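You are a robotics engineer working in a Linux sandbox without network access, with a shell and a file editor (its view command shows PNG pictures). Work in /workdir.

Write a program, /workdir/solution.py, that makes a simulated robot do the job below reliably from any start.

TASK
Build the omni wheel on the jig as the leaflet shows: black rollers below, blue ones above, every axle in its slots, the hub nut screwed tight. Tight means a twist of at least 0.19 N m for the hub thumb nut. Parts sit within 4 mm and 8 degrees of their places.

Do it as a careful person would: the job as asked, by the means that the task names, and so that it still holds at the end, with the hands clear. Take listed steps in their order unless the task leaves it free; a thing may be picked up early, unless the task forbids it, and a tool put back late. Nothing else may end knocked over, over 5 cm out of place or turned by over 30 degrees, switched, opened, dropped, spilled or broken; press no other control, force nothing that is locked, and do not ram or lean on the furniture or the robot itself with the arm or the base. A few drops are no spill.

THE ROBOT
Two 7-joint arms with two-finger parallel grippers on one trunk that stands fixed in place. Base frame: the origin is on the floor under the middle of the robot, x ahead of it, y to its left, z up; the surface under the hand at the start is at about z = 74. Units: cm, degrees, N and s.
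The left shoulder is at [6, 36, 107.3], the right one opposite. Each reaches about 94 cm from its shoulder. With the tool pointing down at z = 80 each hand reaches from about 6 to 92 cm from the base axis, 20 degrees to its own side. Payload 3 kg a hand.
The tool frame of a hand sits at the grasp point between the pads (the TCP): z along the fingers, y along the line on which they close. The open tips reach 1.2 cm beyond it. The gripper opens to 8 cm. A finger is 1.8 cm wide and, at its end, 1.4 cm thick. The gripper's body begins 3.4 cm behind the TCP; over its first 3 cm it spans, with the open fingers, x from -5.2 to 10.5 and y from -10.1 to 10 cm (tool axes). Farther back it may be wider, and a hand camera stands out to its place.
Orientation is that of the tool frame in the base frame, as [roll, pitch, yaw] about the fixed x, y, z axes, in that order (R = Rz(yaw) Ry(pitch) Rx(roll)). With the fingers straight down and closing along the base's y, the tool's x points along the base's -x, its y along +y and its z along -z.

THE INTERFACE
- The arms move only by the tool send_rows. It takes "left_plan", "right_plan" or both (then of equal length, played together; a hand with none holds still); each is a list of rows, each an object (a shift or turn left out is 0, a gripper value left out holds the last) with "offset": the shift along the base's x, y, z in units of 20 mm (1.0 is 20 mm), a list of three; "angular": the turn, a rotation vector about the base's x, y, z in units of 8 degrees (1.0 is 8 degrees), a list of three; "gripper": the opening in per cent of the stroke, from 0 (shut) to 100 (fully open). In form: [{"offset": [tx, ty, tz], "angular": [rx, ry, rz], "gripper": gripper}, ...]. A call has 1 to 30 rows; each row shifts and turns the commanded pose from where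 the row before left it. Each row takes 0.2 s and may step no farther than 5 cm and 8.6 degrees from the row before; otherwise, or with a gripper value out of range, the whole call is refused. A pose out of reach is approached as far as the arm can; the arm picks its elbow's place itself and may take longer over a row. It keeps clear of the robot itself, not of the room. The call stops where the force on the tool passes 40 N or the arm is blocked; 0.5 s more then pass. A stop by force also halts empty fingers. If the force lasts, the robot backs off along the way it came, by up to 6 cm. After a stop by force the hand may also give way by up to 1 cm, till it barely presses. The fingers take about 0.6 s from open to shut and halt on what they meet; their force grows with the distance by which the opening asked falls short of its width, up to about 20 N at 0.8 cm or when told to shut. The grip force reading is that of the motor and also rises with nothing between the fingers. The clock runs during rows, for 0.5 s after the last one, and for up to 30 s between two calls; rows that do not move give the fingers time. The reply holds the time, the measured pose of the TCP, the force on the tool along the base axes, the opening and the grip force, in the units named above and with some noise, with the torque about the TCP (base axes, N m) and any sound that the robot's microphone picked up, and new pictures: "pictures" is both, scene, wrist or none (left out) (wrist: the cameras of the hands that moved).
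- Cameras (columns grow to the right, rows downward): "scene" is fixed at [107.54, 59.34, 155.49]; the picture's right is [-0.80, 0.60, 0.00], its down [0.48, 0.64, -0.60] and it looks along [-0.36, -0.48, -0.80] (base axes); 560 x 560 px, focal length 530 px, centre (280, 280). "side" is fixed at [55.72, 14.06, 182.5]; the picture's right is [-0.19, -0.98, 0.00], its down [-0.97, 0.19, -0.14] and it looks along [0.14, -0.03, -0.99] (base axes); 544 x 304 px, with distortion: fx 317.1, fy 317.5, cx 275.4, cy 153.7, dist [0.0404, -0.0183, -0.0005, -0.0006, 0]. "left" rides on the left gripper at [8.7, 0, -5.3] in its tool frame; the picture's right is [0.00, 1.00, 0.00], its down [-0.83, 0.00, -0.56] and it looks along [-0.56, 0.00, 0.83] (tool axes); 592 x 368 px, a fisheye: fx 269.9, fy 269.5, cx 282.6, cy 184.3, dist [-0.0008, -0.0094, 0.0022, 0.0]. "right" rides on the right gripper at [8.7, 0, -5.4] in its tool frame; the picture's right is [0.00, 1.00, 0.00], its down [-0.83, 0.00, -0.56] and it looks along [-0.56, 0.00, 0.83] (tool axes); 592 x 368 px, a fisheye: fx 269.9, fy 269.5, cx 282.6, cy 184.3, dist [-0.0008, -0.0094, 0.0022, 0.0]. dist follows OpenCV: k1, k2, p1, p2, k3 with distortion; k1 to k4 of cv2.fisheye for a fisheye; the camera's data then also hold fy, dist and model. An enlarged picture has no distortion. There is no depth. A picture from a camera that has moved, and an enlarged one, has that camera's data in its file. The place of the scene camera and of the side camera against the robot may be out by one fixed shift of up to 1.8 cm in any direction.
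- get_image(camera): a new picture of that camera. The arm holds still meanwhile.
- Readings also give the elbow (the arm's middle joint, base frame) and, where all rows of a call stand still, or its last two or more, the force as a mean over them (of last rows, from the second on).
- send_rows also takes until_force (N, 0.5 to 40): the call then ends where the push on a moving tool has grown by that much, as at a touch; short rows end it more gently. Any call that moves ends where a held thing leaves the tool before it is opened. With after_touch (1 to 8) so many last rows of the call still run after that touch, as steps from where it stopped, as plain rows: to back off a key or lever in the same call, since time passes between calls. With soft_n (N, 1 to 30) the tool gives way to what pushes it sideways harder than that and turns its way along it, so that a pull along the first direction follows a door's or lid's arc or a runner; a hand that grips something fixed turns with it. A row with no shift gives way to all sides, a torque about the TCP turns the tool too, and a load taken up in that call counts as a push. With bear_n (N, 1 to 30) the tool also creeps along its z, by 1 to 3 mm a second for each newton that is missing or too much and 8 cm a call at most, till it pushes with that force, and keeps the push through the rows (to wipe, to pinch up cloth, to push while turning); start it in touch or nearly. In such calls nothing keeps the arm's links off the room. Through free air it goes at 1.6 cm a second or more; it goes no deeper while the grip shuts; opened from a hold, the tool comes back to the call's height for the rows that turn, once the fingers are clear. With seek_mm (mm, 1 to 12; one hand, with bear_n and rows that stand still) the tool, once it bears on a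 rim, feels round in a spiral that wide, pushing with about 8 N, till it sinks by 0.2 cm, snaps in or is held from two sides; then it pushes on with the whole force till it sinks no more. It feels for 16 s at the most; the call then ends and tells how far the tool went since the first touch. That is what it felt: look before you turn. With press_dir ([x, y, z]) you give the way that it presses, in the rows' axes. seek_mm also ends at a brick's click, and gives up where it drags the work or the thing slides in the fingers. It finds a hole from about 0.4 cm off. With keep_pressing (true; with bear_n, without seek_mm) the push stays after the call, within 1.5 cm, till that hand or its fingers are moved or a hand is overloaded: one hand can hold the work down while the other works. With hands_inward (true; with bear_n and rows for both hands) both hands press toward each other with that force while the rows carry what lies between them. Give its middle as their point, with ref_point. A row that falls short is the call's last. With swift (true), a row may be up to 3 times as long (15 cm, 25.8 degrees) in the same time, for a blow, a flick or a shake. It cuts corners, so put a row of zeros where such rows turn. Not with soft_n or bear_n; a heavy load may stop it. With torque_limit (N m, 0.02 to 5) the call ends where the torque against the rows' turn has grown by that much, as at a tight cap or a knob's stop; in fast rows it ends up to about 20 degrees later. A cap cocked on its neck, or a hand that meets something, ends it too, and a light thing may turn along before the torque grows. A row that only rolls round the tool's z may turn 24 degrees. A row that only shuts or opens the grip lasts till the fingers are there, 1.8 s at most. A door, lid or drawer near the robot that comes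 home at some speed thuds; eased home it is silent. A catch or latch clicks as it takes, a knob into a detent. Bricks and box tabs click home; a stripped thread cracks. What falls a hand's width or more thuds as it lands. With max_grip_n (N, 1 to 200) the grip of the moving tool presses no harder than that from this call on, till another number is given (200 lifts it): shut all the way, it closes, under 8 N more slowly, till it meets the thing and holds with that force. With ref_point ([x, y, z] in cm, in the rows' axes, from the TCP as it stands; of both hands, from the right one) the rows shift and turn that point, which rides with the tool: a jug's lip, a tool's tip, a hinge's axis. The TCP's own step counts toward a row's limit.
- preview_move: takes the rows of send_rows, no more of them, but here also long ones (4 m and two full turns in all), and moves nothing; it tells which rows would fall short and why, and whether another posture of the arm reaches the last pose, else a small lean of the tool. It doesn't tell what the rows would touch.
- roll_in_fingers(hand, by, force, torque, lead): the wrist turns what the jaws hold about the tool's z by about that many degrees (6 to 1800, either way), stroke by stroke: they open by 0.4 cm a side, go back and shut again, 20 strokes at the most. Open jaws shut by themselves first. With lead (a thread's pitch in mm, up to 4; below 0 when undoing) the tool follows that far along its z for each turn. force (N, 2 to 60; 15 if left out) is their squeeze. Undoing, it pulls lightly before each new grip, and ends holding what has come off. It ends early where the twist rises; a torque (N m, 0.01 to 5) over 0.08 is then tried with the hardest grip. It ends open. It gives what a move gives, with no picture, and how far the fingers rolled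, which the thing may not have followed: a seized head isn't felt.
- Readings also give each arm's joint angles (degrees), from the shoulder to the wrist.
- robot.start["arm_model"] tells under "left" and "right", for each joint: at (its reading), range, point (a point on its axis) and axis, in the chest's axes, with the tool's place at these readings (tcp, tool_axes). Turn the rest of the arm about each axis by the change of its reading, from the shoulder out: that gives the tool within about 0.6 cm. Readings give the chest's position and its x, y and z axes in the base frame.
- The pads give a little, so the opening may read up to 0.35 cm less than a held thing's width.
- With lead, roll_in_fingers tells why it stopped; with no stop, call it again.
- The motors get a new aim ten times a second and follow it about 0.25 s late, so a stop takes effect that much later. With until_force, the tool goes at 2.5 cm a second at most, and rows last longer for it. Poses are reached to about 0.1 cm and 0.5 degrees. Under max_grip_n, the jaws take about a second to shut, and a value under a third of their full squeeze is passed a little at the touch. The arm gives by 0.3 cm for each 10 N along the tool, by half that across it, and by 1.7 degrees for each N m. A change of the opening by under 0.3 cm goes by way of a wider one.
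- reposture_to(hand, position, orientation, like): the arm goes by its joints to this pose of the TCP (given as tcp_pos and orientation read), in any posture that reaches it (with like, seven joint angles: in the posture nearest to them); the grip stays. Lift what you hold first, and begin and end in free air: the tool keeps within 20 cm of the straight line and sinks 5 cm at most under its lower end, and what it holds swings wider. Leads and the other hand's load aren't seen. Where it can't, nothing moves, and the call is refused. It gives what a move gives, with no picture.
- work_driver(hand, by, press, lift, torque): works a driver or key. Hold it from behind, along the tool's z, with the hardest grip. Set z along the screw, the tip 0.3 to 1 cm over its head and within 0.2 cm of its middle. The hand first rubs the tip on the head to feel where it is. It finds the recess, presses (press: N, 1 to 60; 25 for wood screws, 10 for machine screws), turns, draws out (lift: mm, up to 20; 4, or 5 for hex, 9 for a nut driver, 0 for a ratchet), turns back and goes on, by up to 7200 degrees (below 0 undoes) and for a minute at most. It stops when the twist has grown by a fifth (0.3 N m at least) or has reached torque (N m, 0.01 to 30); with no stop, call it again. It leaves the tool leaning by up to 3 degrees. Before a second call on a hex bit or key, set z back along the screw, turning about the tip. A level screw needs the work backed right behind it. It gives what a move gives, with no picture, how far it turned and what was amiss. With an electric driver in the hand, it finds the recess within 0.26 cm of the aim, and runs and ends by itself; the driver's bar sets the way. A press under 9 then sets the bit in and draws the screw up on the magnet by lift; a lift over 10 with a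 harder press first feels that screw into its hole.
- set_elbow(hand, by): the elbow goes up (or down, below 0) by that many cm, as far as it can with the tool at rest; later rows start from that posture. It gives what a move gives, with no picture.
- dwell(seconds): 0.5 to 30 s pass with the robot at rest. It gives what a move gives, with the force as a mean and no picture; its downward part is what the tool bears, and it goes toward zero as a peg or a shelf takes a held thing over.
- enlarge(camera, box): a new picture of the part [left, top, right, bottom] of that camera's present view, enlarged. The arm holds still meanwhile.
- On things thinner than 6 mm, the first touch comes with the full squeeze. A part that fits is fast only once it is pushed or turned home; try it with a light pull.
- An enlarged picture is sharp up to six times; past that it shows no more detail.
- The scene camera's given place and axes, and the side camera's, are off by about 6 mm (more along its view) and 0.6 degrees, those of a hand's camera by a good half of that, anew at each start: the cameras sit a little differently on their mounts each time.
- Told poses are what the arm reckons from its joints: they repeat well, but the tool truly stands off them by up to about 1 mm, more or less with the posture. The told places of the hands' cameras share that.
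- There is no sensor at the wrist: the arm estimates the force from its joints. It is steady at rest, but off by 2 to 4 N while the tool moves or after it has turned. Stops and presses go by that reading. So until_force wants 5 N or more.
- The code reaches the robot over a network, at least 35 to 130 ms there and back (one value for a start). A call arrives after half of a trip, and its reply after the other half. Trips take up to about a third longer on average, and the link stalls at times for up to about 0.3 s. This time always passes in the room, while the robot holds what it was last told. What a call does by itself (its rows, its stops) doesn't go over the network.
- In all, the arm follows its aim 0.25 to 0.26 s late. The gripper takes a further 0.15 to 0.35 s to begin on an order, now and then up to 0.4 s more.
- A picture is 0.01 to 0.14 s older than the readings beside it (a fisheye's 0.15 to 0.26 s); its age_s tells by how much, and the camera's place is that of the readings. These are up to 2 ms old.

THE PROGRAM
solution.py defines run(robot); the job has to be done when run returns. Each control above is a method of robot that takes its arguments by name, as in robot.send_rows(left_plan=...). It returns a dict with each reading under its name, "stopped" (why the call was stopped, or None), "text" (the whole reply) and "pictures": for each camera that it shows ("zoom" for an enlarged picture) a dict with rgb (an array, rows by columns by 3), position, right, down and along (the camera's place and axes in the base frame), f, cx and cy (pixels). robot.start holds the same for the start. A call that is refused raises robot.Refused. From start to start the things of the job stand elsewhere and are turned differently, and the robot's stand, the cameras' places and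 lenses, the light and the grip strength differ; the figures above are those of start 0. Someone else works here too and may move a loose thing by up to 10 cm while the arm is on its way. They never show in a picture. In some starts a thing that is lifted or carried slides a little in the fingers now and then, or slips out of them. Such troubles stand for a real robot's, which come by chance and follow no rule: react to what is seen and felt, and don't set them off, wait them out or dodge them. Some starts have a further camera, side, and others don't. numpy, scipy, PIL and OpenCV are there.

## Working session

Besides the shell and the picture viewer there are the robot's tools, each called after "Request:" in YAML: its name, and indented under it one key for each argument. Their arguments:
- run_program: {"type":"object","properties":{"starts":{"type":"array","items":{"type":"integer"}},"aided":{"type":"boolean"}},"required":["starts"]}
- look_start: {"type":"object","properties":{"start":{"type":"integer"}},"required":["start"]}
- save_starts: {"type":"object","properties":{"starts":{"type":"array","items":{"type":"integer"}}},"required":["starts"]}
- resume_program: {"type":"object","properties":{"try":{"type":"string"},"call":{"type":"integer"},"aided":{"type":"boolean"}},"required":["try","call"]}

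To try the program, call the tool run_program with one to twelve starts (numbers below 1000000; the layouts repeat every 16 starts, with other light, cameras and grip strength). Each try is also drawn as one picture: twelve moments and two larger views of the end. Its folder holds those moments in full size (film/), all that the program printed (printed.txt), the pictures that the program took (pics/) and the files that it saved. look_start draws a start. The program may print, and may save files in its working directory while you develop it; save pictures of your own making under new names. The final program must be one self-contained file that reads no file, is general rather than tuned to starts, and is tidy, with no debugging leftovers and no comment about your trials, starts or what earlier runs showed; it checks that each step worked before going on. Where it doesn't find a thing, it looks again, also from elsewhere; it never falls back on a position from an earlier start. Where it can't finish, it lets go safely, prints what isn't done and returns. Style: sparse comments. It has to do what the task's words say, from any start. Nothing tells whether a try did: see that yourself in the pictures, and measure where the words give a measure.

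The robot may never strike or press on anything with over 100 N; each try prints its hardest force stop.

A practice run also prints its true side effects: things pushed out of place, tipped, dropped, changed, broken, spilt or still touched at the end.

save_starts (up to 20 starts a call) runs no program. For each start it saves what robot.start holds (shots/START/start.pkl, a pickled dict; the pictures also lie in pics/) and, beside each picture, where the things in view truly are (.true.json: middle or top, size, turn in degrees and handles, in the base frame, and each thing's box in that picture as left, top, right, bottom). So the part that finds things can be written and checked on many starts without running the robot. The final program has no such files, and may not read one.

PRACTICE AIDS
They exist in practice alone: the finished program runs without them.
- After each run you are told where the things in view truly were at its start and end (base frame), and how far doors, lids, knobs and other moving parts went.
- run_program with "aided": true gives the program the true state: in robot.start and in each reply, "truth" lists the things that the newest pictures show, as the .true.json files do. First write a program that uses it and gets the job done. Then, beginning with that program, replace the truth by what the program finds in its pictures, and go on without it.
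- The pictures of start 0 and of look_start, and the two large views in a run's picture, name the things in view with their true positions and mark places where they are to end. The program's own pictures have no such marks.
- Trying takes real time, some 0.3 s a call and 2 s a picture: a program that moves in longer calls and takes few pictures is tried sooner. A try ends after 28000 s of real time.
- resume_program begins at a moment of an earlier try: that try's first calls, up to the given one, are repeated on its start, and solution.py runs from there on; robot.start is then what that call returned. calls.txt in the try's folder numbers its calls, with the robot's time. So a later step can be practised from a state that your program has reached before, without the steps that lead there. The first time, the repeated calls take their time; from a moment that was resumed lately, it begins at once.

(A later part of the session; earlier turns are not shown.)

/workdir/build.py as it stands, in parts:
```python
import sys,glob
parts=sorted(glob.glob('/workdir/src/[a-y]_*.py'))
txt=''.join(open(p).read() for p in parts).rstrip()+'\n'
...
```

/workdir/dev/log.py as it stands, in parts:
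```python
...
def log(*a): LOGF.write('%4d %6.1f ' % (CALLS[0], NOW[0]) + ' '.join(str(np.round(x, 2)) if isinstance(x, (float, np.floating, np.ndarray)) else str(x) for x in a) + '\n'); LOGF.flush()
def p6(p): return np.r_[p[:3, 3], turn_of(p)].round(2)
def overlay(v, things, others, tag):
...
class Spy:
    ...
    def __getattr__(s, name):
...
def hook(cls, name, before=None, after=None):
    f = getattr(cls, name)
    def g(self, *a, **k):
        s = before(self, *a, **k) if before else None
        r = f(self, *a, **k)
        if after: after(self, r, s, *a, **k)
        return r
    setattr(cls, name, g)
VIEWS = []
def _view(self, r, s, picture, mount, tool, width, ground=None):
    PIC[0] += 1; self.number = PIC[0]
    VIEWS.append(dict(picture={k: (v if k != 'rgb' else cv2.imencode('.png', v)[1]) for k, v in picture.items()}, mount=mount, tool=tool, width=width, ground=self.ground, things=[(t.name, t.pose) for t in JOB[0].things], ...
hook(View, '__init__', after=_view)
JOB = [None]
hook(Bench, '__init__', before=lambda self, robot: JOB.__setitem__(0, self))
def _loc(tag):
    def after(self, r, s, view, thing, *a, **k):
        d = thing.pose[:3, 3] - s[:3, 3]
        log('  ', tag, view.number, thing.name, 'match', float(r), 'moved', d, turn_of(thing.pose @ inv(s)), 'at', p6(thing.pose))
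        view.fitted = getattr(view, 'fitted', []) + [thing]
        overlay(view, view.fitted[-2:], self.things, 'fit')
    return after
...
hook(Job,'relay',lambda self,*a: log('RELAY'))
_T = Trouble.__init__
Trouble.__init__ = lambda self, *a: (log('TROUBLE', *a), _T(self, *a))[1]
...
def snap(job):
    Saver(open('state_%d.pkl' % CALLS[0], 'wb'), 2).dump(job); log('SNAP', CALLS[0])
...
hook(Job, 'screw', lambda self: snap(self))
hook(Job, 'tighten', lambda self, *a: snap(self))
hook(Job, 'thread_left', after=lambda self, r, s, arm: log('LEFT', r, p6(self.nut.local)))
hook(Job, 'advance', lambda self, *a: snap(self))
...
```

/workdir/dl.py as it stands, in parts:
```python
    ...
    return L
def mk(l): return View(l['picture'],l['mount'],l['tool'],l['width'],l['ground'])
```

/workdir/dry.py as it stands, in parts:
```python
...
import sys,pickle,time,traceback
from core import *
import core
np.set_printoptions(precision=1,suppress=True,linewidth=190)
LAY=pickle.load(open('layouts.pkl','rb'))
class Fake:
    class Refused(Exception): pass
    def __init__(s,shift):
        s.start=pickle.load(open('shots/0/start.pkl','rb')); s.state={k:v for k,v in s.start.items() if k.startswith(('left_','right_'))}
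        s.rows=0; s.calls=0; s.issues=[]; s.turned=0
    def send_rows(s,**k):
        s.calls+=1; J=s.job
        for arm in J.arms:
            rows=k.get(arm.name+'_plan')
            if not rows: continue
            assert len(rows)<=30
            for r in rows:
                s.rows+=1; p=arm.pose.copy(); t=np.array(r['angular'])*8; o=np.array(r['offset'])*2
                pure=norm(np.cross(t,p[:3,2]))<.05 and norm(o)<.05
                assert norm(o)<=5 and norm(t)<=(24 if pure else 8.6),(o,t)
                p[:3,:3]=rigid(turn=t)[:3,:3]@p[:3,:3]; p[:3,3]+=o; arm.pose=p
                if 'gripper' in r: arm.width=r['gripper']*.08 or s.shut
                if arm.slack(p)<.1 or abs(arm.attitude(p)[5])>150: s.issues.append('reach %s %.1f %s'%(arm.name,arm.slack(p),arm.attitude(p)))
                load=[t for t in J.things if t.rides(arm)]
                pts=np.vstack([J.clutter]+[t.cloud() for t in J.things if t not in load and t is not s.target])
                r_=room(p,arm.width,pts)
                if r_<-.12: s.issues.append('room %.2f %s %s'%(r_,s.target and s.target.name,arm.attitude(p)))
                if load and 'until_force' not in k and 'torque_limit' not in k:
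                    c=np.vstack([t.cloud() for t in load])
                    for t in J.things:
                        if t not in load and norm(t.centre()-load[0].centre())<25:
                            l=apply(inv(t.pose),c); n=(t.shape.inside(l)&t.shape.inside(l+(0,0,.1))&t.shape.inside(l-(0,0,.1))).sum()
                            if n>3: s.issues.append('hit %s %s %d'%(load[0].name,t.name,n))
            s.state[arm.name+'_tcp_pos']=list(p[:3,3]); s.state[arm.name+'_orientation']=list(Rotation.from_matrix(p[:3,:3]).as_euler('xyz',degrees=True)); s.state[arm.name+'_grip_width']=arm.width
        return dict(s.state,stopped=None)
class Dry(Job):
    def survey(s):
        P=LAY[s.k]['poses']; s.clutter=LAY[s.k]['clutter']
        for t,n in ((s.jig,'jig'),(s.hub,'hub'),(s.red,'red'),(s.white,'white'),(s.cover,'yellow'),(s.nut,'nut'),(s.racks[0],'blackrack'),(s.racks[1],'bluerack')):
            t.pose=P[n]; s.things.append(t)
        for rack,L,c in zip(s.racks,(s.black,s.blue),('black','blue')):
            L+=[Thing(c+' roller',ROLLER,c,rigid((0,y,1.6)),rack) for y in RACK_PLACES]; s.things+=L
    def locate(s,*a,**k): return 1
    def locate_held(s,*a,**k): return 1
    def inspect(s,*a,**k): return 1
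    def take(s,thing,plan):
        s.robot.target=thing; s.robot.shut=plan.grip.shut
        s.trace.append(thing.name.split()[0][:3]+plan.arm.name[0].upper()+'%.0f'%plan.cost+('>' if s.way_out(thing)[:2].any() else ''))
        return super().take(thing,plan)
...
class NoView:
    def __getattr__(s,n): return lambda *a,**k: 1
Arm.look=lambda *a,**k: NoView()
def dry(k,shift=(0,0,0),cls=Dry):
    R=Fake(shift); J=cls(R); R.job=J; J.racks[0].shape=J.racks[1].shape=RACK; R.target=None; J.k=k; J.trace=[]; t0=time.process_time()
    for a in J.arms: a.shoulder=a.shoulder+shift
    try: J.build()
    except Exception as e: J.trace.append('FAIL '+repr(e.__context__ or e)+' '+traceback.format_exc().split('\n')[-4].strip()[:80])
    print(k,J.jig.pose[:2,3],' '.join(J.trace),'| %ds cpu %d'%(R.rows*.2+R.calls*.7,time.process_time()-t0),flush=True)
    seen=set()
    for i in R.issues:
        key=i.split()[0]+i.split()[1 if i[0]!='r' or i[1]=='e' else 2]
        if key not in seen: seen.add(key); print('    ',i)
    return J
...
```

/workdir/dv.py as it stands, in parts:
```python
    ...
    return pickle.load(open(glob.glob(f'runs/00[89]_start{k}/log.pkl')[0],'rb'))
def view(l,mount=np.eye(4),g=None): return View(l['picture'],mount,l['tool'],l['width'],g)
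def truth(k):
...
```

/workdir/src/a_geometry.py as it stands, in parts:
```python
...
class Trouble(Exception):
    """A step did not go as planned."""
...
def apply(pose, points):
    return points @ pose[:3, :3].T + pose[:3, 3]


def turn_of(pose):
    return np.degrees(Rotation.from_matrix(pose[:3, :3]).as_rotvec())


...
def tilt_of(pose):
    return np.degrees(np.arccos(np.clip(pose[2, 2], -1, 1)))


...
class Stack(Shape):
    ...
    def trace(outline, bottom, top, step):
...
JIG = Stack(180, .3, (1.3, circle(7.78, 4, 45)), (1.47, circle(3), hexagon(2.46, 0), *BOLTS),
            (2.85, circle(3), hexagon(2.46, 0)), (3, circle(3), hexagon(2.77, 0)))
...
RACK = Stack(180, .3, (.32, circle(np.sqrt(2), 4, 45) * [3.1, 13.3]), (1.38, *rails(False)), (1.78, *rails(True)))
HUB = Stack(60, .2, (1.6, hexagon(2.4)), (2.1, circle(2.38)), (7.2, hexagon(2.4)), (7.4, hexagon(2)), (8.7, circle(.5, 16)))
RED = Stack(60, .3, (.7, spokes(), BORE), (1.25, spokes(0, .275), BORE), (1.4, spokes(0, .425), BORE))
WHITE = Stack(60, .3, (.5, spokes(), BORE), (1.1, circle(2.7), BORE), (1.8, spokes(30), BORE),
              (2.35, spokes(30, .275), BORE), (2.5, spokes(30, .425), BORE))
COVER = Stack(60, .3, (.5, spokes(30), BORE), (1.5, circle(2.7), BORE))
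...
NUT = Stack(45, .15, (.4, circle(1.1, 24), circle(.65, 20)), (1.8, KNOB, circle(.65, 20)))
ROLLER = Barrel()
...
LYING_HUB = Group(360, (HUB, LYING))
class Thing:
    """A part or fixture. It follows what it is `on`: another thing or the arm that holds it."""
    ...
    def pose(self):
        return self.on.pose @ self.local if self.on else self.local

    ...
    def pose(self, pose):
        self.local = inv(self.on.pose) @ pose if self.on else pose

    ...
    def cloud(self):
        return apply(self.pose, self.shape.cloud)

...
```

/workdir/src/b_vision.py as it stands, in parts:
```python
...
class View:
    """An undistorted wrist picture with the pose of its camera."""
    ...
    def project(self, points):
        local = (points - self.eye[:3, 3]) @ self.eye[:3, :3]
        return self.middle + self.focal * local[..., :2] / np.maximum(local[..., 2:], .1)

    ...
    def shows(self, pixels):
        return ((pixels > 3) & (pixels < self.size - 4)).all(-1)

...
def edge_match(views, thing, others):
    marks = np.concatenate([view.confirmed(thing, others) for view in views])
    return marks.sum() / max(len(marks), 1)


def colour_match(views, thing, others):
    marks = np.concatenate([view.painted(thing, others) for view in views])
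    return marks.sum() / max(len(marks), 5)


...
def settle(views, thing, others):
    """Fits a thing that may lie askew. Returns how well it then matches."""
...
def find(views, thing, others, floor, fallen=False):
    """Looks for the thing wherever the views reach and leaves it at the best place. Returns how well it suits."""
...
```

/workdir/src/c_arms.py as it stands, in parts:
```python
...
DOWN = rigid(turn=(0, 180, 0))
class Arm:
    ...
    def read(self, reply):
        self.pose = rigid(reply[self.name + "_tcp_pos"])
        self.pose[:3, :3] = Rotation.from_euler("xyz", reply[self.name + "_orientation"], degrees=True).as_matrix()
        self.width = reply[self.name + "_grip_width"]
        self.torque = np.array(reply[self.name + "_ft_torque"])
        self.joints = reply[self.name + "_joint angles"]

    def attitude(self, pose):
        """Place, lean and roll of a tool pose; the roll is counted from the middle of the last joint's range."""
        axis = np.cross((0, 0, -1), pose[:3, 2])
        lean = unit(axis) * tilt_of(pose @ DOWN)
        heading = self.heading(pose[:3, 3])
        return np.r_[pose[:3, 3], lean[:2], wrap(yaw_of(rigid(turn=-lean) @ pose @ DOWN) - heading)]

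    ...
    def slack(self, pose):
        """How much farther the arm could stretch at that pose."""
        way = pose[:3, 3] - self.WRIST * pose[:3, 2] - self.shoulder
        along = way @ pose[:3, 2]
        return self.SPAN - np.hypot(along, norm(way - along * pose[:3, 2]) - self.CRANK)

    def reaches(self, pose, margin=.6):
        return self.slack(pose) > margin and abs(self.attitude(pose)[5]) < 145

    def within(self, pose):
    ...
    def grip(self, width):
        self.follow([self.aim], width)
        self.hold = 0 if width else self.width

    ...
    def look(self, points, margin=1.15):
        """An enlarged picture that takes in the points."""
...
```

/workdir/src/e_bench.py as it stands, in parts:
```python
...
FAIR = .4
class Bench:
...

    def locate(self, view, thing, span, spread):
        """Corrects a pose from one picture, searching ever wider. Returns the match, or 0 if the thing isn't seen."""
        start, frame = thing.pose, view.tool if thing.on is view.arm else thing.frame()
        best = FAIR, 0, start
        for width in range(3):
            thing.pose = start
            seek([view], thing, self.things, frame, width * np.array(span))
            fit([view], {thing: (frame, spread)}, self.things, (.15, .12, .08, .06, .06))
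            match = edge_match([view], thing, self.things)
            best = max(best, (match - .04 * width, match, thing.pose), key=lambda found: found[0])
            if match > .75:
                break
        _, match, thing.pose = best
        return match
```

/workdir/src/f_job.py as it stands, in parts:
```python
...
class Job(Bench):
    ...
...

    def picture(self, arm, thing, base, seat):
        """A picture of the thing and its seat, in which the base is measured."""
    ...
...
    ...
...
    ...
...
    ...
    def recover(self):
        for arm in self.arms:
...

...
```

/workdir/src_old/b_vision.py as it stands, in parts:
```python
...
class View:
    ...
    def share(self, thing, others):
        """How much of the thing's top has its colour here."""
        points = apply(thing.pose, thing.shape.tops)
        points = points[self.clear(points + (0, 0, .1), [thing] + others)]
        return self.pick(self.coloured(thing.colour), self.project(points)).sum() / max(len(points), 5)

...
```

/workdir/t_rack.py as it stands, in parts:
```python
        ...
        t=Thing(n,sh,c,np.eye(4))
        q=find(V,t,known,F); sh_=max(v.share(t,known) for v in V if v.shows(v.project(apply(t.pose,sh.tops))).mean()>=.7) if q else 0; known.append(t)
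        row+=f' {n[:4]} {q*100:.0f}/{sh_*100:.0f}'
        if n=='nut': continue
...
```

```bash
    angle = np.degrees(np.arccos(min(abs(error[0, 0]), 1))) if thing.shape is ROLLER else tilt_of(error)
    shift = thing.pose[:3, 3] - seat[:3, 3]
    return norm(shift[:2]), shift[2], angle


def sits(thing, seat, slack=1):
    sideways, rise, angle = offset(thing, seat)
    return sideways < .35 * slack and -1.5 < rise < .25 * slack and angle < 4.5 * slack


def snapped(thing, seat):
    """The seat as the thing that sits in it takes it up."""
    return seat if thing.shape is ROLLER else up(seat[2, 3]) @ spin(yaw_of(thing.local))


class Job(Bench):
    def __init__(self, robot):
        super().__init__(robot)
        self.jig, self.hub = Thing("jig", JIG, "grey"), Thing("hub", HUB, "pale")
        self.red, self.white = Thing("red plate", RED, "red"), Thing("white plate", WHITE, "pale")
        self.cover, self.nut = Thing("cover", COVER, "yellow"), Thing("nut", NUT, "black")
        self.racks = [Thing(colour + " rollers' rack", FULL_RACK, colour) for colour in ("black", "blue")]
        self.rollers = [[Thing(rack.colour + " roller", ROLLER, rack.colour, seat, rack) for seat in RACK_SEATS] for rack in self.racks]
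        self.steps = [
            Step([self.hub], self.jig, [HUB_SEAT]), Step([self.red], self.hub, [up(2.1)]),
            Step(self.rollers[0], self.red, LOWER_SEATS), Step([self.white], self.red, [up(1.4)]),
            Step(self.rollers[1], self.white, UPPER_SEATS), Step([self.cover], self.white, [up(2.5)]),
            Step([self.nut], self.cover, [up(2.7)])]
        self.tight = False

    # ------------------------------------------------------------ getting to know the bench

    def survey(self):
        wanted, views = [self.red, self.cover, self.racks[1], self.jig, self.racks[0], self.white, self.hub, self.nut], []
        for x, height in ((62, 100), (68, 104), (58, 96)):
            views += self.overview(x, height)
            self.floor = Floor(views)
            for thing in wanted:
                if thing not in self.things and find(views, thing, self.things, self.floor) > .45:
                    thing.pose = level(thing.pose)
                    self.things.append(thing)
            missing = [thing for thing in wanted if thing not in self.things]
            if not missing:
                break
        else:
            raise Trouble("the %s wasn't found" % missing[0].name)
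        self.clutter = self.floor.clutter(views, self.things)
        for arm in self.arms[::-1]:
            racks = sorted(self.racks, key=lambda rack: norm(rack.centre() - arm.shoulder))
            if not any(self.calibrate(arm, rack) > FAIR for rack in racks):
                raise Trouble("the %s camera's pictures don't agree" % arm.name)
        for view in views:
            view.eye = view.told @ view.arm.mount
        for thing in (self.red, self.cover, self.jig, self.white, self.hub, self.nut):
            view = max(views, key=lambda view: len(view.edges(thing, self.things)[0]) * view.scale(thing.centre()))
            self.locate(view, thing, *ON_TABLE)
            thing.pose = level(thing.pose)
        self.floor = Floor(views)
        self.clutter = self.floor.clutter(views, self.things)
        for rack, rollers in zip(self.racks, self.rollers):
            rack.shape = RACK
            self.things += rollers
        self.read_socket()

    def read_socket(self):
        """The jig's foot is square, so only a close look tells how its hexagon is turned."""
        votes = np.zeros(2)
        for roll in (0, 50, -50):
            view, = self.look_round(self.jig.centre(), 7, [roll])
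            self.locate(view, self.jig, *ON_TABLE)
            votes += [edge_match([view], Thing("socket", SOCKET, "grey", self.jig.pose @ spin(yaw)), []) for yaw in (0, 90)]
            if np.ptp(votes) > .15:
                break
        self.jig.pose = level(self.jig.pose @ spin(90 * votes.argmax()))

    # ------------------------------------------------------------ handling a part

    def take(self, thing, plan):
        """Picks the thing up. Returns False if a close look calls for another plan."""
        arm, grip = plan.arm, plan.grip
        hold = inv(thing.pose) @ plan.take @ grip.pose
        self.go(arm, backed(thing.pose @ hold, 4), grip.wide)
        if self.locate(arm.look(thing.cloud()), thing, *(ASKEW if thing.stray else ON_TABLE)) < .45:
            self.lose(thing, "isn't where it was")
        tool = thing.pose @ hold
        if norm(tool[:3, 3] - backed(arm.pose, -4)[:3, 3]) > 1 or not arm.reaches(tool, .3):
            return False
        arm.move(backed(tool, 2.6), step=1.5)
        if arm.feel(tool, 12, .5):
            self.lose(thing, "can't be reached by the fingers")
        arm.grip(0)
        if abs(arm.width - grip.shut) > .5:
            self.lose(thing, "wasn't gripped")
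        slide = self.way_out(thing)
        thing.rest_on(arm)
        thing.stray = False
        thing.pose = rigid(arm.pose[:3, 1] * ((arm.pose[:3, 3] - tool[:3, 3]) @ arm.pose[:3, 1])) @ thing.pose
        arm.move(*([up(.3) @ arm.aim, rigid(slide) @ arm.aim] if slide[:2].any() else []), rigid((*slide[:2], 2)) @ arm.aim, step=1)
        return True

    def forget(self, thing):
        thing.rest_on(None)
        if not self.riders(thing):
            self.things.remove(thing)

    def lose(self, thing, reason):
        self.forget(thing)
        raise Trouble("the %s %s" % (thing.name, reason))

    def picture(self, arm, thing, base, seat):
        """A picture of the thing and its seat, in which the base is measured."""
        place = (base.pose @ seat)[:3, 3]
        base = self.jig if base is self.hub else base
        near = base.cloud()
        view = arm.look(np.vstack([thing.cloud(), near[norm(near[:, :2] - place[:2], axis=1) < 6]]))
        base.pose = level(base.pose, TABLE + HEIGHTS[base.shape])
        self.locate(view, base, *(BOLTED if base is self.jig else ON_HUB))
        return view

    def sight(self, thing, base, seat):
        """Measures the held thing and its base in one picture."""
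        self.locate(self.picture(thing.on, thing, base, seat), thing, *IN_HAND)

    def over(self, thing, base, seat, height):
        """The tool pose that holds the thing so high over its seat."""
        arm = thing.on
        tool = up(height) @ level(base.pose, base.pose[2, 3]) @ seat @ inv(thing.local)
        if not arm.reaches(tool, .1) or room(tool, arm.width, self.obstacles(arm)) < -.4:
            raise Trouble("the %s has shifted in the fingers" % thing.name)
        return tool

    def release(self, arm, width):
        arm.grip(width)
        arm.move(arm.within(backed(arm.aim, 4)), step=1.2)

    def put(self, thing, plan, base, seat):
        """Lowers the held thing into its seat and lets go."""
        arm, (entry, slack) = plan.arm, FITS[thing.shape]
        for attempt, nudge in enumerate((0, 0, .12, -.12, 0)):
            arm.move(self.over(thing, base, seat, entry + .6), step=1)
            self.sight(thing, base, seat)
            aim = seat @ rigid((nudge, 0, 0))
            arm.move(self.over(thing, base, aim, entry + .3))
            arm.feel(self.over(thing, base, aim, slack - .4), 8 + 2 * attempt + 6 * (thing is self.hub))
            self.sight(thing, base, seat)
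            if offset(thing, base.pose @ seat)[1] < slack:
                break
        else:
            raise Trouble("the %s doesn't go into its seat" % thing.name)
        thing.on, thing.local = base, seat
        self.release(arm, plan.grip.wide)
        if not self.locate(self.picture(arm, thing, base, seat), thing, *IN_SEAT) or not sits(thing, base.pose @ seat):
            self.lose(thing, "isn't in its seat")
        thing.local = snapped(thing, seat)

    def set_down(self, thing, pose, width):
        arm = thing.on
        self.go(arm, up(3) @ pose @ inv(thing.local))
        self.locate(arm.look(thing.cloud()), thing, *IN_HAND)
        arm.feel(up(-.1) @ pose @ inv(thing.local), 8, .4)
        thing.on, thing.local = None, pose
        self.release(arm, width)

    # ------------------------------------------------------------ the nut

    def start_nut(self, plan, seat):
        """Sets the nut on the tip of the thread and turns it as far as one grip allows."""
        arm, nut, cover = plan.arm, self.nut, self.cover
        low, high = span(arm, self.over(nut, cover, seat, 0), plan.grip.wide, cover.pose[:3, 3], self.obstacles(nut))
        seat = seat @ spin(high)
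        self.go(arm, self.over(nut, cover, seat, 2.2))
        for height in (.6, .3):
            self.sight(nut, cover, seat)
            arm.move(self.over(nut, cover, seat, height), step=1)
        arm.feel(self.over(nut, cover, seat, -.35), 8)
        arm.turn(nut.pose[:3, 3], low - high, lead=PITCH, torque_limit=TWIST)
        nut.rest_on(cover)
        arm.aim = arm.pose
        self.release(arm, plan.grip.wide)

    def thread_left(self, arm):
        """Measures the nut on the thread. Returns how far it stands over the cover."""
        nut = self.nut
        view = self.picture(arm, nut, self.cover, up(1.5))
        nut.local = snapped(nut, nut.local)
        if not self.locate(view, nut, *ON_THREAD) or not sits(nut, self.cover.pose @ up(2.7), 1.5):
            self.lose(nut, "isn't on the thread")
        return nut.local[2, 3] - 1.5

    def screw(self):
        """Screws the nut down stroke by stroke, till it holds against the twist."""
        nut, points, options = self.nut, self.obstacles(self.nut), []
        for arm, grip in itertools.product(self.arms, GRIPS[NUT]):
            _, pose = easiest(arm, grip, twins(NUT, self.cover.pose @ up(1.5)), points)
            if pose is not None:
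                low, high = span(arm, pose @ grip.pose, grip.wide, pose[:3, 3], points)
                options.append((grip.cost + (low - high) / 50, arm, grip, yaw_of(pose) + high, high - low))
        if not options:
            raise Trouble("the nut is out of reach")
        _, arm, grip, yaw, stroke = min(options, key=lambda option: option[0])
        self.go(arm, backed(rigid(nut.pose[:3, 3], (0, 0, yaw)) @ grip.pose, 3), grip.wide)
        twist = 0
        for _ in range(14 * 360 // max(stroke, 60)):
            left = self.thread_left(arm)
            if twist > TIGHT and left < .4:
                return self.release(arm, grip.wide)
            axis, start = nut.pose[:3, 3], rigid(nut.pose[:3, 3], (0, 0, yaw)) @ grip.pose
            arm.move(start, step=1)
            arm.grip(0)
            if left > .95:
                arm.follow([up(-.3) @ arm.aim])
            stopped = arm.turn(axis, 45 * (left < .25) - stroke, lead=PITCH, torque_limit=TWIST)
            arm.aim = arm.pose
            arm.grip(grip.wide)
            if stopped or left < .25:
                twist = self.tighten(arm, grip.wide, min(45, stroke - wrap(yaw_of(start @ inv(arm.aim)) - 170) - 170))
            arm.turn(axis, wrap(yaw_of(start @ inv(arm.aim)) - 170) + 170)
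        raise Trouble("the nut doesn't run down its thread")

    def tighten(self, arm, width, angle):
        """Creeps on with the nut by up to the angle. Returns the twist that it bore when it was let go."""
        idle = arm.torque[2]
        arm.grip(0)
        for _ in range(int(angle / 3)):
            arm.turn(self.nut.pose[:3, 3], -3, lead=PITCH)
            if arm.torque[2] - idle > TWIST:
                break
        held = arm.torque[2]
        arm.grip(width)
        return held - arm.torque[2]

    # ------------------------------------------------------------ choosing the next move

    def plan(self, things, seats):
        best = None, None
        for thing in things:
            limit = best[0].cost if best[0] else EASY * (1 + thing.relayed)
            plan = best_plan(self.arms, thing.shape, thing.pose, seats, self.obstacles(thing), limit, self.load(thing))
            if plan:
                best = plan, thing
        return best

    def free_spots(self, thing, radius, near):
        """Open places on the table with that much room, those near the point first."""
        spots, chosen = table_grid(1, (56, 86), (-44, 50)), []
        gaps = cKDTree(self.obstacles(thing)[:, :2]).query(spots[:, :2])[0] - radius
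        for spot in spots[np.argsort(-gaps)][:max((gaps > 1).sum(), 1)]:
            if all(norm(spot - other) > 5 for other in chosen):
                chosen.append(spot)
        return sorted(chosen, key=lambda spot: norm(spot - near))

    def stopover(self, thing, stops, most):
        """The plan to the best of the stops; each is a pose and where the thing has to go from there."""
        points, load, best, limit = self.obstacles(thing), self.load(thing), None, 60
        for pose, goals in stops:
            onward = best_plan(self.arms, thing.shape, pose, goals, points, min(limit / 2, most))
            plan = onward and best_plan(self.arms, thing.shape, thing.pose, [pose], points, limit - 2 * onward.cost, load)
            if plan:
                best, limit = plan, plan.cost + 2 * onward.cost - .5
        return best

    def relay(self, thing, seats):
        """Moves the thing to a free spot from which it can be brought to its seat."""
        shape, near = thing.shape, seats[0][:3, 3] - (10, 0, 0)
        spots = self.free_spots(thing, shape.radius, near)[:20]
        stops = [(rigid(spot, (0, 0, yaw)) @ shape.rest, seats) for spot in spots for yaw in (0, shape.period / 2)]
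        plan = self.stopover(thing, stops, 2 * EASY)
        if not plan and shape is HUB:
            spots = self.free_spots(thing, LYING_HUB.radius, near)[:8]
            stops = [(rigid(spot, (0, 0, yaw)) @ LYING, [rigid(spot)]) for spot in spots for yaw in range(0, 360, 45)]
            plan = self.stopover(thing, stops, 4 * EASY)
        if not plan:
            self.lose(thing, "is out of reach")
        pose = plan.put @ inv(plan.take) @ thing.pose
        if self.take(thing, plan):
            self.set_down(thing, pose, plan.grip.wide)
            thing.relayed, thing.stray = True, shape is HUB and tilt_of(pose) > 45

    def turn_wheel(self, easy, free):
        """Lifts the hub and sets it back turned, so that empty slots come to where they are easy to fill."""
        hub, jig, options = self.hub, self.jig, []
        around, wheel = self.obstacles(hub), self.load(hub)
        for arm, grip, pose in itertools.product(self.arms, GRIPS[HUB], twins(HUB, hub.pose)):
            tool = pose @ grip.pose
            if grip.cost < 2.5 and arm.reaches(tool) and fits(tool, grip.wide, np.vstack([around, wheel])):
                low, high = span(arm, tool, grip.wide, hub.pose[:3, 3], around)
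                for steps in range(-(-low // 60), high // 60 + 1):
                    left = sum(not easy[(k + steps) % 6] for k in free)
                    if left < len(free):
                        options.append((Plan(6 * left + grip.cost + abs(steps) / 2 + strain(arm, tool), arm, grip, pose, None), steps))
        if not options:
            raise Trouble("the wheel can't be turned")
        plan, steps = min(options, key=lambda option: option[0].cost)
        seat = HUB_SEAT @ spin(60 * round((yaw_of(hub.local) - 30) / 60))
        if self.take(hub, plan):
            jig.pose = rigid((*(hub.pose - jig.pose)[:2, 3], 0)) @ jig.pose
            self.sight(hub, jig, seat)
            plan.arm.move(self.over(hub, jig, seat, 2))
            if plan.arm.turn(hub.pose[:3, 3], 60 * steps, 6):
                raise Trouble("the wheel was stopped as it was turned")
            self.put(hub, plan, jig, seat @ spin(60 * steps))

    def free_seats(self, step):
        taken = [part.local[:3, 3] for part in step.parts if part.on is step.base]
        return [k for k, seat in enumerate(step.seats) if all(norm(place - seat[:3, 3]) > 2 for place in taken)]

    def advance(self, step):
        """Brings one of a step's parts to a seat, or prepares for that."""
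        base, seats = step.base, [step.base.pose @ seat for seat in step.seats]
        loose, free = [part for part in step.parts if part.on is not base], self.free_seats(step)
        strays = [part for part in loose if part.stray]
        plan, thing = self.plan(strays or loose, [seats[k] for k in free])
        if plan:
            seat = inv(base.pose) @ plan.put @ inv(plan.take) @ thing.pose
            if not self.take(thing, plan):
                return
            if thing is self.nut:
                return self.start_nut(plan, seat)
            self.go(plan.arm, self.over(thing, base, seat, FITS[thing.shape][0] + 2.2))
            self.sight(thing, base, seat)
            return self.put(thing, plan, base, seat)
        for roller in loose if len(seats) > 1 and not strays else ():
            points = self.obstacles(roller, *[part for part in step.parts if part.on is base])
            easy = [best_plan(self.arms, ROLLER, roller.pose, [seat], points, EASY - 1) is not None for seat in seats]
            if any(easy):
                return self.turn_wheel(easy, free)
        self.relay((strays or loose)[0], seats)

    # ------------------------------------------------------------ setbacks

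    def set_aside(self, thing):
        arm, shape = thing.on, thing.shape
        spots = self.free_spots(thing, shape.radius, thing.centre())[:8]
        poses = [twin for spot in spots for yaw in (0, shape.period / 2) for twin in twins(shape, rigid(spot, (0, 0, yaw)) @ shape.rest)]
        grip = Grip(inv(thing.local), arm.width, arm.width + 1, 0)
        _, pose = easiest(arm, grip, poses, self.obstacles(thing))
        if pose is None:
            raise Trouble("no room to put the %s down" % thing.name)
        self.set_down(thing, pose, grip.wide)

    def lower_wheel(self, arm):
        """Turns the wheel, which may have slid in the fingers, square to the socket and lowers it."""
        hub, top = self.hub, self.top()
        self.trace_wheel([arm.look(top.cloud())], top)
        arm.turn(hub.pose[:3, 3], -wrap(yaw_of(inv(self.jig.pose @ HUB_SEAT) @ hub.pose), 60), 4)
        arm.feel(up(min(TABLE + 1.3 - hub.pose[2, 3], 0)) @ arm.aim, 10)

    def let_go(self, arm):
        """Empties the hand and backs it off."""
        for thing in [thing for thing in self.things if thing.on is arm]:
            arm.grip(0)
            if arm.width > .3 and self.riders(thing):
                self.lower_wheel(arm)
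            elif arm.width > .3:
                self.set_aside(thing)
            self.forget(thing)
        if arm.hold > .3:
            arm.grip(arm.width + .9)
        if arm.pose[2, 3] < TABLE + 16:
            arm.move(arm.within(backed(arm.aim, 3)), step=1.2)

    def spot(self, views, thing):
        """Finds a lost part in the views, standing or, if it is the hub, lying."""
        best = 0, thing.pose
        for shape, inner in [(thing.shape, np.eye(4))] + [(LYING_HUB, LYING)] * (thing is self.hub):
            probe = Thing(thing.name, shape, thing.colour)
            if best[0] < .6:
                best = max(best, (find(views, probe, self.things, self.floor, True), probe.pose @ inner), key=lambda found: found[0])
        merit, thing.pose = best
        return merit > FAIR

    def search(self, thing, step):
        """Looks for a lost part round its last place, then all over the table."""
        place = np.r_[thing.centre()[:2], TABLE + 1]
        for look in (lambda: self.look_round(place, 13), self.overview,
                     lambda: self.look_round(place, 16, (0, -110, 90)), lambda: self.overview(68, 104)):
            if self.spot(look(), thing):
                self.things.append(thing)
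                if settle(self.look_round(thing.centre(), thing.shape.radius + 4), thing, self.things) > FAIR:
                    break
                self.things.remove(thing)
        else:
            raise Trouble("the %s is lost" % thing.name)
        self.clutter = self.clutter[cKDTree(thing.cloud()[:, :2]).query(self.clutter[:, :2])[0] > 1]
        thing.stray, thing.relayed = True, False
        for seat in [step.seats[k] for k in self.free_seats(step)]:
            if sits(thing, step.base.pose @ seat):
                thing.rest_on(step.base)
                thing.local, thing.stray = snapped(thing, thing.local if thing is self.nut else seat), False

    def top(self):
        """The uppermost plate on the hub, else the hub."""
        return next((plate for plate in (self.cover, self.white, self.red) if plate.rides(self.hub)), self.hub)

    def trace_wheel(self, views, top):
        """Finds the hub, with all that is on it, by its uppermost plate."""
        probe = Thing(top.name, top.shape, top.colour, top.pose)
        others = [thing for thing in self.things if thing is not top and not thing.rides(top)]
        if settle(views, probe, others) < .55:
            others = [thing for thing in others if thing is not self.hub and not thing.rides(self.hub)]
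            if find(views, probe, others, self.floor, True) < FAIR:
                raise Trouble("the wheel isn't seen")
        self.hub.pose = probe.pose @ inv(top.pose) @ self.hub.pose

    def inspect(self):
        """Checks that the hub sits in the jig and which of the open slots hold a roller."""
        hub, top = self.hub, self.top()
        views = self.look_round(top.centre(), 10)
        self.trace_wheel(views, top)
        hub.stray = not sits(hub, self.jig.pose @ HUB_SEAT, 2)
        hub.rest_on(None if hub.stray else self.jig)
        if not hub.stray:
            pose, hub.local = top.pose, snapped(hub, HUB_SEAT)
            top.pose = pose
        for step in [step for step in self.steps if step.base is top and len(step.seats) > 1]:
            seated = [roller for roller in step.parts if roller.on is top]
            others = [thing for thing in self.things if thing not in seated]
            probes = [Thing("roller", ROLLER, step.parts[0].colour, seat, top) for seat in step.seats]
            merits = [self.filled(views, probe, others) for probe in probes]
            for roller, k in zip(seated, np.argsort(merits)[::-1]):
                roller.local = step.seats[k]
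                if merits[k] < FAIR:
                    self.forget(roller)

    def filled(self, views, probe, others):
        """How surely a roller lies in the probe's seat."""
        seat = probe.pose
        fit(views, {probe: (probe.frame(), IN_SEAT[1])}, others)
        return sits(probe, seat, 1.2) * edge_match(views, probe, others) * colour_match(views, probe, others)

    def gather(self):
        for step in self.steps:
            for part in step.parts:
                if part not in self.things:
                    self.search(part, step)

    def recover(self):
        for arm in self.arms:
            self.let_go(arm)
        self.gather()
        if self.hub.on is self.jig or self.riders(self.hub):
            self.inspect()
            self.gather()

    # ------------------------------------------------------------ the whole

    def undone(self):
        return [step for step in self.steps if any(part.on is not step.base for part in step.parts)]

    def assemble(self):
        for _ in range(80):
            if not self.undone():
                return self.screw()
            step = self.undone()[0]
            self.advance(step)
            if len(step.parts) > 1 and step not in self.undone():
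                self.inspect()
                self.gather()
        raise Trouble("the work doesn't get on")

    def build(self):
        self.survey()
        setbacks = collections.Counter()
        while not self.tight:
            try:
                if setbacks:
                    self.recover()
                self.assemble()
                self.tight = True
            except Trouble as trouble:
                setbacks[str(trouble)] += 1
                if setbacks[str(trouble)] > 3 or sum(setbacks.values()) > 15:
                    raise
                print("Setback:", trouble)

    def finish(self):
        """Leaves the hands empty and clear."""
        for arm in self.arms:
            try:
                self.let_go(arm)
            except Trouble:
                arm.hold = 0
                arm.feel(up(TABLE - arm.aim[2, 3]) @ arm.aim, 8, .5)
                self.release(arm, arm.width + 1)
                self.things = [thing for thing in self.things if not thing.rides(arm)]
            self.park(arm)


def run(robot):
    job = Job(robot)
    try:
        job.build()
        print("The wheel is built and its nut is tight.")
    except (Trouble, robot.Refused) as trouble:
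        names = [step.parts[0].name + "s" * (len(step.parts) > 1) for step in job.undone()]
        print("Stopped: %s. Not done: %s." % (trouble, ", ".join(names + ["tightening the nut"])))
    try:
        job.finish()
    except (Trouble, robot.Refused) as trouble:
        print("The hands aren't parked:", trouble)
E
python3 build.py && python3 -c "import core"
```

```text
1519 lines
```

```bash
cd /workdir && cat > ed.py <<'E'
def sub(path, old, new):
    s=open(path).read(); assert s.count(old)==1,(path,old,s.count(old)); open(path,'w').write(s.replace(old,new))
def cut(path, start, end, new):
    s=open(path).read(); a=s.index(start); b=s.index(end,a) if end else len(s); open(path,'w').write(s[:a]+new+s[b:])
A,B,C,D,E,F=['/workdir/src/'+n for n in ('a_geometry.py','b_vision.py','c_arms.py','d_plans.py','e_bench.py','f_job.py')]
E
python3 - <<'X'
from ed import *
sub(C,'''    def reaches(self, pose, margin=.6):
        return self.slack(pose) > margin and abs(self.attitude(pose)[5]) < 145
''','''    def reaches(self, pose, spare=1):
        return self.slack(pose) > .6 * spare and abs(self.attitude(pose)[5]) < 152 - 7 * spare
''')
sub(F,"arm.reaches(tool, .3)","arm.reaches(tool, .5)")
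sub(F,"arm.reaches(tool, .1)","arm.reaches(tool, 0)")
cut(F,'    def trace_wheel(','    def inspect(','''    def trace_wheel(self, views):
        """Finds the hub, with all that is on it, by its uppermost plate. Returns whether it is seen."""
        top = self.top()
        expected, others = top.local, [thing for thing in self.things if thing is not top]
        seen = settle(views, top, others) > .55 or find(views, top, others, self.floor, True) > FAIR
        pose, top.local = top.pose, expected
        if seen:
            self.hub.pose = pose @ inv(top.pose) @ self.hub.pose
        return seen

''')
sub(F,'''        hub, top = self.hub, self.top()
        self.trace_wheel([arm.look(top.cloud())], top)
''','''        hub = self.hub
        self.trace_wheel([arm.look(self.top().cloud())])
''')
sub(F,'''        self.trace_wheel(views, top)
''','''        if not self.trace_wheel(views):
            self.lose(hub, "isn't seen on the jig")
''')
L='dev/log.py'
cut(L,'def _view(','hook(View','''def _view(self, r, s, picture, arm):
    PIC[0] += 1; self.number = PIC[0]
    VIEWS.append(dict(picture={k: (v if k != 'rgb' else cv2.imencode('.png', v)[1]) for k, v in picture.items()}, mount=arm.mount, tool=arm.pose, width=arm.width, ground=self.ground, things=[(t.name, t.pose) for t in JOB[0].things], truth=TRUTH[0]))
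''')
cut(L,'def _loc(tag):','_T = Trouble','''def _loc(self, r, s, view, thing, *a, **k):
    d = thing.pose[:3, 3] - s[:3, 3]
    log('  ', 'held' if thing.on is view.arm else 'locate', view.number, thing.name, 'match', float(r), 'moved', d, turn_of(thing.pose @ inv(s)), 'at', p6(thing.pose))
    view.fitted = getattr(view, 'fitted', []) + [thing]
    overlay(view, view.fitted[-2:], self.things, 'fit')
hook(Bench, 'locate', lambda self, view, thing, *a, **k: thing.pose, _loc)
hook(Bench, 'calibrate', after=lambda self, r, s, arm, rack: log('calibrate', arm.name, float(r), p6(arm.mount), p6(rack.pose)))
hook(Bench, 'route', lambda self, *a: time.process_time(), lambda self, r, s, arm, goal, w=0: log('   route', arm.name, arm.attitude(goal).round(1), 'h', float(r[0][2, 3]), 'cpu', time.process_time() - s))
def _follow(self, r, s, poses, width=None, first=0, **k):
    if r and not LAST[0]['stopped']: log('SHORT', LAST[0]['text'][:300].replace('\\n', ' | '))
    log('     follow', self.name, len(poses), width, k, 'err', self.pose[:3, 3] - poses[-1][:3, 3], turn_of(self.pose @ inv(poses[-1])), 'w', self.width, 'F', np.array(LAST[0][self.name + '_force']), 'T', self.torque, 'j3', self.joints[2])
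hook(Arm, 'follow', after=_follow)
hook(Arm, 'untwist', lambda self: log('UNTWIST', self.joints), lambda self, r, s: log('UNTWISTED', self.joints))
def _plan(self, r, s, *a, **k):
    p, t = r
    log('plan', t and t.name, p and (p.arm.name, round(p.cost, 2), p.arm.attitude(p.take @ p.grip.pose).round(1), p.arm.attitude(p.put @ p.grip.pose).round(1)), 'cpu', time.process_time() - s)
hook(Job, 'plan', lambda self, *a, **k: time.process_time(), _plan)
hook(Job, 'stopover', after=lambda self, p, s, t, *a: log('STOPOVER', t.name, p and (p.arm.name, round(p.cost, 2), p.grip.shut, p.arm.attitude(p.take @ p.grip.pose).round(1), p.arm.attitude(p.put @ p.grip.pose).round(1))))
def wrapf(name, after):
    f = globals()[name]
    def g(*a, **k):
        t = time.process_time(); r = f(*a, **k); after(r, time.process_time() - t, *a, **k); return r
    globals()[name] = g
import sys
def caller(n=3): return sys._getframe(n).f_code.co_name
wrapf('offset', lambda r, t, thing, seat: log('RESULT' if caller() == 'put' else 'SITS ' + caller(4), thing.name, np.array(r)))
def _found(tag):
    def after(r, t, views, thing, others, *a):
        if tag == 'settle' and caller() == 'find': return
        log(tag.upper(), [v.number for v in views], thing.name, 'lying' * (thing.shape is LYING_HUB), float(r), 'edge', float(edge_match(views, thing, others)), 'col', float(colour_match(views, thing, others)), p6(thing.pose), 'cpu', t)
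        for v in views if caller() != 'survey' else (): overlay(v, [thing], others, tag)
    return after
wrapf('find', _found('find')); wrapf('settle', _found('settle'))
hook(Job, 'filled', after=lambda self, r, s, views, probe, others: log('FILLED', float(r), float(edge_match(views, probe, others)), float(colour_match(views, probe, others))))
hook(Job, 'read_socket', after=lambda self, r, s: log('socket', p6(self.jig.pose)))
for _n in ('turn_wheel', 'relay', 'recover', 'inspect', 'set_aside', 'lower_wheel', 'finish'): hook(Job, _n, lambda self, *a, _n=_n: log(_n.upper()))
hook(Job, 'tighten', after=lambda self, r, s, *a: log('TWIST', r))
''')
sub(L,"hook(Job, 'tighten', lambda self, *a: snap(self))\n","hook(Job, 'recover', lambda self: snap(self))\n")
sub('dl.py',"def mk(l): return View(l['picture'],l['mount'],l['tool'],l['width'],l['ground'])","""def mk(l): return view(l,l['mount'],l['ground'])
SH={'red plate':RED,'white plate':WHITE,'hub':HUB,'jig':JIG,'cover':COVER,'nut':NUT,'black roller':ROLLER,'blue roller':ROLLER}
CO={'red plate':'red','white plate':'pale','hub':'pale','jig':'grey','cover':'yellow','nut':'black','black roller':'black','blue roller':'blue'}
def scene(l): return [Thing(n,SH.get(n,RACK),CO.get(n,'grey'),p) for n,p in l['things']]""")
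sub('dv.py',"return View(l['picture'],mount,l['tool'],l['width'],g)","return View(l['picture'],NS(mount=mount,pose=l['tool'],width=l['width'],ground=g))")
sub('dv.py',"from core import *","from core import *\nfrom types import SimpleNamespace as NS")
sub('t_rack.py',"sh_=max(v.share(t,known) for v in V if v.shows(v.project(apply(t.pose,sh.tops))).mean()>=.7) if q else 0; ","")
sub('t_rack.py',"/{sh_*100:.0f}","")
R='dry.py'
cut(R,"        for rack,L,c in zip(s.racks","    def locate(","        s.things+=s.rollers[0]+s.rollers[1]\n")
sub(R,"    def locate_held(s,*a,**k): return 1\n","")
cut(R,"    def tighten(","    def recover(","    def tighten(s,arm,*a): s.trace.append('screw %s lean %.0f'%(arm.name,tilt_of(arm.pose@DOWN))); return 1\n")
sub(R,"repr(e.__context__ or e)","repr(e.__context__ or e)+repr(LASTT)")
sub(R,"class Fake:","LASTT=[]\n_T=Trouble.__init__\nTrouble.__init__=lambda s,*a:(LASTT.append(a),_T(s,*a))[1]\nclass Fake:")
sub(R,"thing.name.split()[0][:3]+","{'bla':'k','blu':'b'}.get(thing.name[:3],thing.name[:3])+")
sub(R,"def __getattr__(s,n): return lambda *a,**k: 1","pass")
X
export OMP_NUM_THREADS=1; python3 build.py && (python3 dry.py 0 0 0 1 2 3 4 5 6 7 8 11 12 15 > v/d1.txt 2>&1 & python3 t_rack.py 016_start4 16 17 18 19 20 21 22 23 24 25 26 27 28 29 30 31 > v/d2.txt 2>&1; wait); cut -c1-230 v/d1.txt v/d2.txt
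```

```text
1520 lines
0 [78.  9.] FAIL AttributeError("'Dry' object has no attribute 'robot'")[] s.robot.target=thing; s.robot.shut=plan.grip.shut | 0s cpu 0
1 [78.   9.1] relay FAIL AttributeError("'Dry' object has no attribute 'robot'")[] s.robot.target=thing; s.robot.shut=plan.grip.shut | 0s cpu 0
2 [83.   9.1] relay FAIL AttributeError("'Dry' object has no attribute 'robot'")[] s.robot.target=thing; s.robot.shut=plan.grip.shut | 0s cpu 4
3 [78. -6.] relay FAIL AttributeError("'Dry' object has no attribute 'robot'")[] s.robot.target=thing; s.robot.shut=plan.grip.shut | 0s cpu 6
4 [78.  4.] FAIL AttributeError("'Dry' object has no attribute 'robot'")[] s.robot.target=thing; s.robot.shut=plan.grip.shut | 0s cpu 0
5 [78.  4.] FAIL AttributeError("'Dry' object has no attribute 'robot'")[] s.robot.target=thing; s.robot.shut=plan.grip.shut | 0s cpu 0
6 [78. -1.] FAIL AttributeError("'Dry' object has no attribute 'robot'")[] s.robot.target=thing; s.robot.shut=plan.grip.shut | 0s cpu 0
7 [78. 14.] relay FAIL AttributeError("'Dry' object has no attribute 'robot'")[] s.robot.target=thing; s.robot.shut=plan.grip.shut | 0s cpu 0
8 [78.  -5.9] relay FAIL AttributeError("'Dry' object has no attribute 'robot'")[] s.robot.target=thing; s.robot.shut=plan.grip.shut | 0s cpu 5
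11 [78. 14.] relay FAIL AttributeError("'Dry' object has no attribute 'robot'")[] s.robot.target=thing; s.robot.shut=plan.grip.shut | 0s cpu 3
12 [78.  -5.9] FAIL AttributeError("'Dry' object has no attribute 'robot'")[] s.robot.target=thing; s.robot.shut=plan.grip.shut | 0s cpu 0
15 [78. -1.] FAIL AttributeError("'Dry' object has no attribute 'robot'")[] s.robot.target=thing; s.robot.shut=plan.grip.shut | 0s cpu 0
016_start4  red 91 yell 85 blue 58 jig 81 blac 67 whit 87 hub 83 nut 95 11
16  red 87 yell 92 blue 73 jig 84 blac 81 whit 87 hub 70 nut 85 6
17  red 89 yell 94 blue 77 jig 79 blac 79 whit 87 hub 77 nut 94 6
18  red 81 yell 91 blue 78 jig 86 blac 79 whit 88 hub 77 nut 94 8
19  red 91 yell 93 blue 82 jig 87 blac 79 whit 88 hub 78 nut 92 6
20  red 90 yell 93 blue 71 jig 79 blac 81 whit 87 hub 62 nut 85 6
21  red 90 yell 95 blue 74 jig 75 blac 79 whit 86 hub 75 nut 84 7
22  red 91 yell 91 blue 81 jig 79 blac 77 whit 85 hub 79 nut 80 7
23  red 90 yell 88 blue 77 jig 81 blac 70 whit 87 hub 76 nut 88 7
24  red 89 yell 89 blue 79 jig 79 blac 75 whit 85 hub 73 nut 87 6
25  red 87 yell 87 blue 76 jig 86 blac 69 whit 88 hub 76 nut 92 5
26  red 89 yell 88 blue 54 jig 79 blac 71 whit 85 hub 73 nut 85 10
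27  red 93 yell 94 blue 82 jig 86 blac 67 whit 87 hub 83 nut 92 8
28  red 86 yell 87 blue 83 jig 85 blac 79 whit 86 hub 77 nut 89 6
29  red 91 yell 96 blue 68 jig 86 blac 80 whit 82 hub 72 nut 80 6
30  red 90 yell 93 blue 79 jig 90 blac 78 whit 86 hub 74 nut 95 6
31  red 91 yell 87 blue 73 jig 81 blac 78 whit 84 hub 69 nut 87 6
```

```bash
cd /workdir && export OMP_NUM_THREADS=1 && sed -i 's/J=cls(R); R.job=J;/J=cls(R); J.robot=R; R.job=J;/' dry.py && (python3 dry.py 0 0 0 1 2 3 4 5 6 7 > v/d1.txt 2>&1 & python3 dry.py 0 0 8 9 10 11 12 13 14 15 > v/d2.txt 2>&1; wait); cat v/d1.txt v/d2.txt | cut -c1-230
```

```text
0 [78.  9.] hubL1 redL1 kL1 kL1 kL1 kR2 (-120 L1) kL1 kR2 whiR2 bL0 bL0 bL0 bL1 (-120 L1) bL0 bL1 covL0 nutR5 screw left lean 0 | 620s cpu 18
1 [78.   9.1] relay hubR0 hubL0 redL0 kL1 kL1 kL1 kR2 (-120 L1) kL1 kR2 whiR2 bL0 bL0 bL0 bL1 (-120 L1) bL0 bL1 covL0 nutR5 screw left lean 0 | 648s cpu 20
2 [83.   9.1] relay hubR1 hubL2 redL1 kL1 kL1 kL1 (-60 L14) kL1 (-60 L8) kL1 (-60 L2) kL1 relay whiR2 whiR5 bL0 bL1 bR1 (-60 L15) bR1 (-60 L9) bR1 (-60 L3) bR1 covL2 relay nutR0 nutL5 screw left lean 10 | 796s cpu 37
3 [78. -6.] relay hubR9 hubR0 redL2 kL1 kR1 kL1 kR1 (-120 R1) kL1 kR1 whiR0 bR0 bR0 bR0 bR1 (-120 R1) bR1 bR1 covL4 nutR0 screw right lean 0 | 668s cpu 23
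4 [78.  4.] hubR3 redL1 kL1 kR1 kL1 kR2 (-120 L1) kL1 kR2 whiR0> bR0 bL0 bL1 bL2 (-120 L2) bR0 bL0 covL0 nutR5 screw left lean 0 | 663s cpu 19
5 [78.  4.] hubR3 redL0 kL1 kR1 kL1 kR2 (-120 L1) kL1 kR2 whiR0> bR0 bL0 bL1 bL2 (-120 L2) bR0 bL0 covL0 nutR2 screw left lean 0 | 658s cpu 19
6 [78. -1.] hubR2 redL0 kL1 kR1 kL1 kR1 (-120 R3) kL1 kR2 whiR0 bR0 bR0 bL1 (-180 R4) bR0 bR0 bL1 covL2 relay nutR9 nutR1 screw right lean 0 | 697s cpu 30
7 [78. 14.] relay hubR0 hubL0 redL0 kL1 kL1 kL1 (180 L2) kL1 kL1 kL1 whiL3 bL0 bL0 bL0 bL1 (-120 L1) bL0 bL0 covL0 relay nutR0 nutL0 screw left lean 0 | 642s cpu 27
8 [78.  -5.9] relay hubR12 hubR0 redL2 kL1 kR1 kL1 kR1 (-120 R1) kL1 kR1 whiR0 bR0 bR0 bR0 bR1 (-120 R1) bR1 bR1 covL4 nutR0 screw right lean 0 | 670s cpu 28
9 [78.  4.] hubR3 redL0 kL1 kR1 kL1 kR2 (-120 L1) kL1 kR2 whiR0 bR0 bL0 bL1 bL2 (-120 L2) bR0 bL0 covL0 nutR2 screw left lean 0 | 658s cpu 20
10 [78.  4.] hubR3 redL0 kL1 kR1 kL1 kR2 (-120 L1) kL1 kR2 whiR0 bR0 bL0 bL1 bL2 (-120 L2) bR0 bL0 covL0 nutR2 screw left lean 0 | 658s cpu 20
11 [78. 14.] relay hubR7 hubL0 redL0 kL1 kL1 kL1 (-180 L2) kL1 kL1 kL1 whiL1 bL0 bL0 bL0 bL1 (-120 L1) bL0 bL0 covL0 nutL4 screw left lean 0 | 601s cpu 25
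12 [78.  -5.9] hubR2 redL2 kL1 kR1 kL1 kR1 (-120 R1) kL1 kR1 whiR0 bR0 bR0 bR0 bR1 (-120 R1) bR1 bR1 covL4 nutR0 screw right lean 0 | 646s cpu 19
Setback: the white plate is out of reach
13 [78.  4.] hubR3 redL1 kL1 kR1 kL1 kR2 (-120 L1) kL1 kR2 relay FAIL RuntimeError('trouble')[('the white plate is out of reach',)] def recover(s): raise RuntimeError('trouble') | 282s cpu 11
14 [78.   4.1] hubR3 redL0 kL1 kR1 kL1 kR2 (-120 L1) kL1 kR2 whiR0 bR0 bL0 bL1 bL2 (-120 L2) bR0 bL0 covL0 nutR2 screw left lean 0 | 658s cpu 19
15 [78. -1.] hubR2 redL0 kL1 kR1 kL1 kR1 (-120 R3) kL1 kR2 whiR0 bR0 bR0 bL1 (180 R4) bR0 bR0 bL1 covL2 nutR1 screw right lean 0 | 673s cpu 18
```

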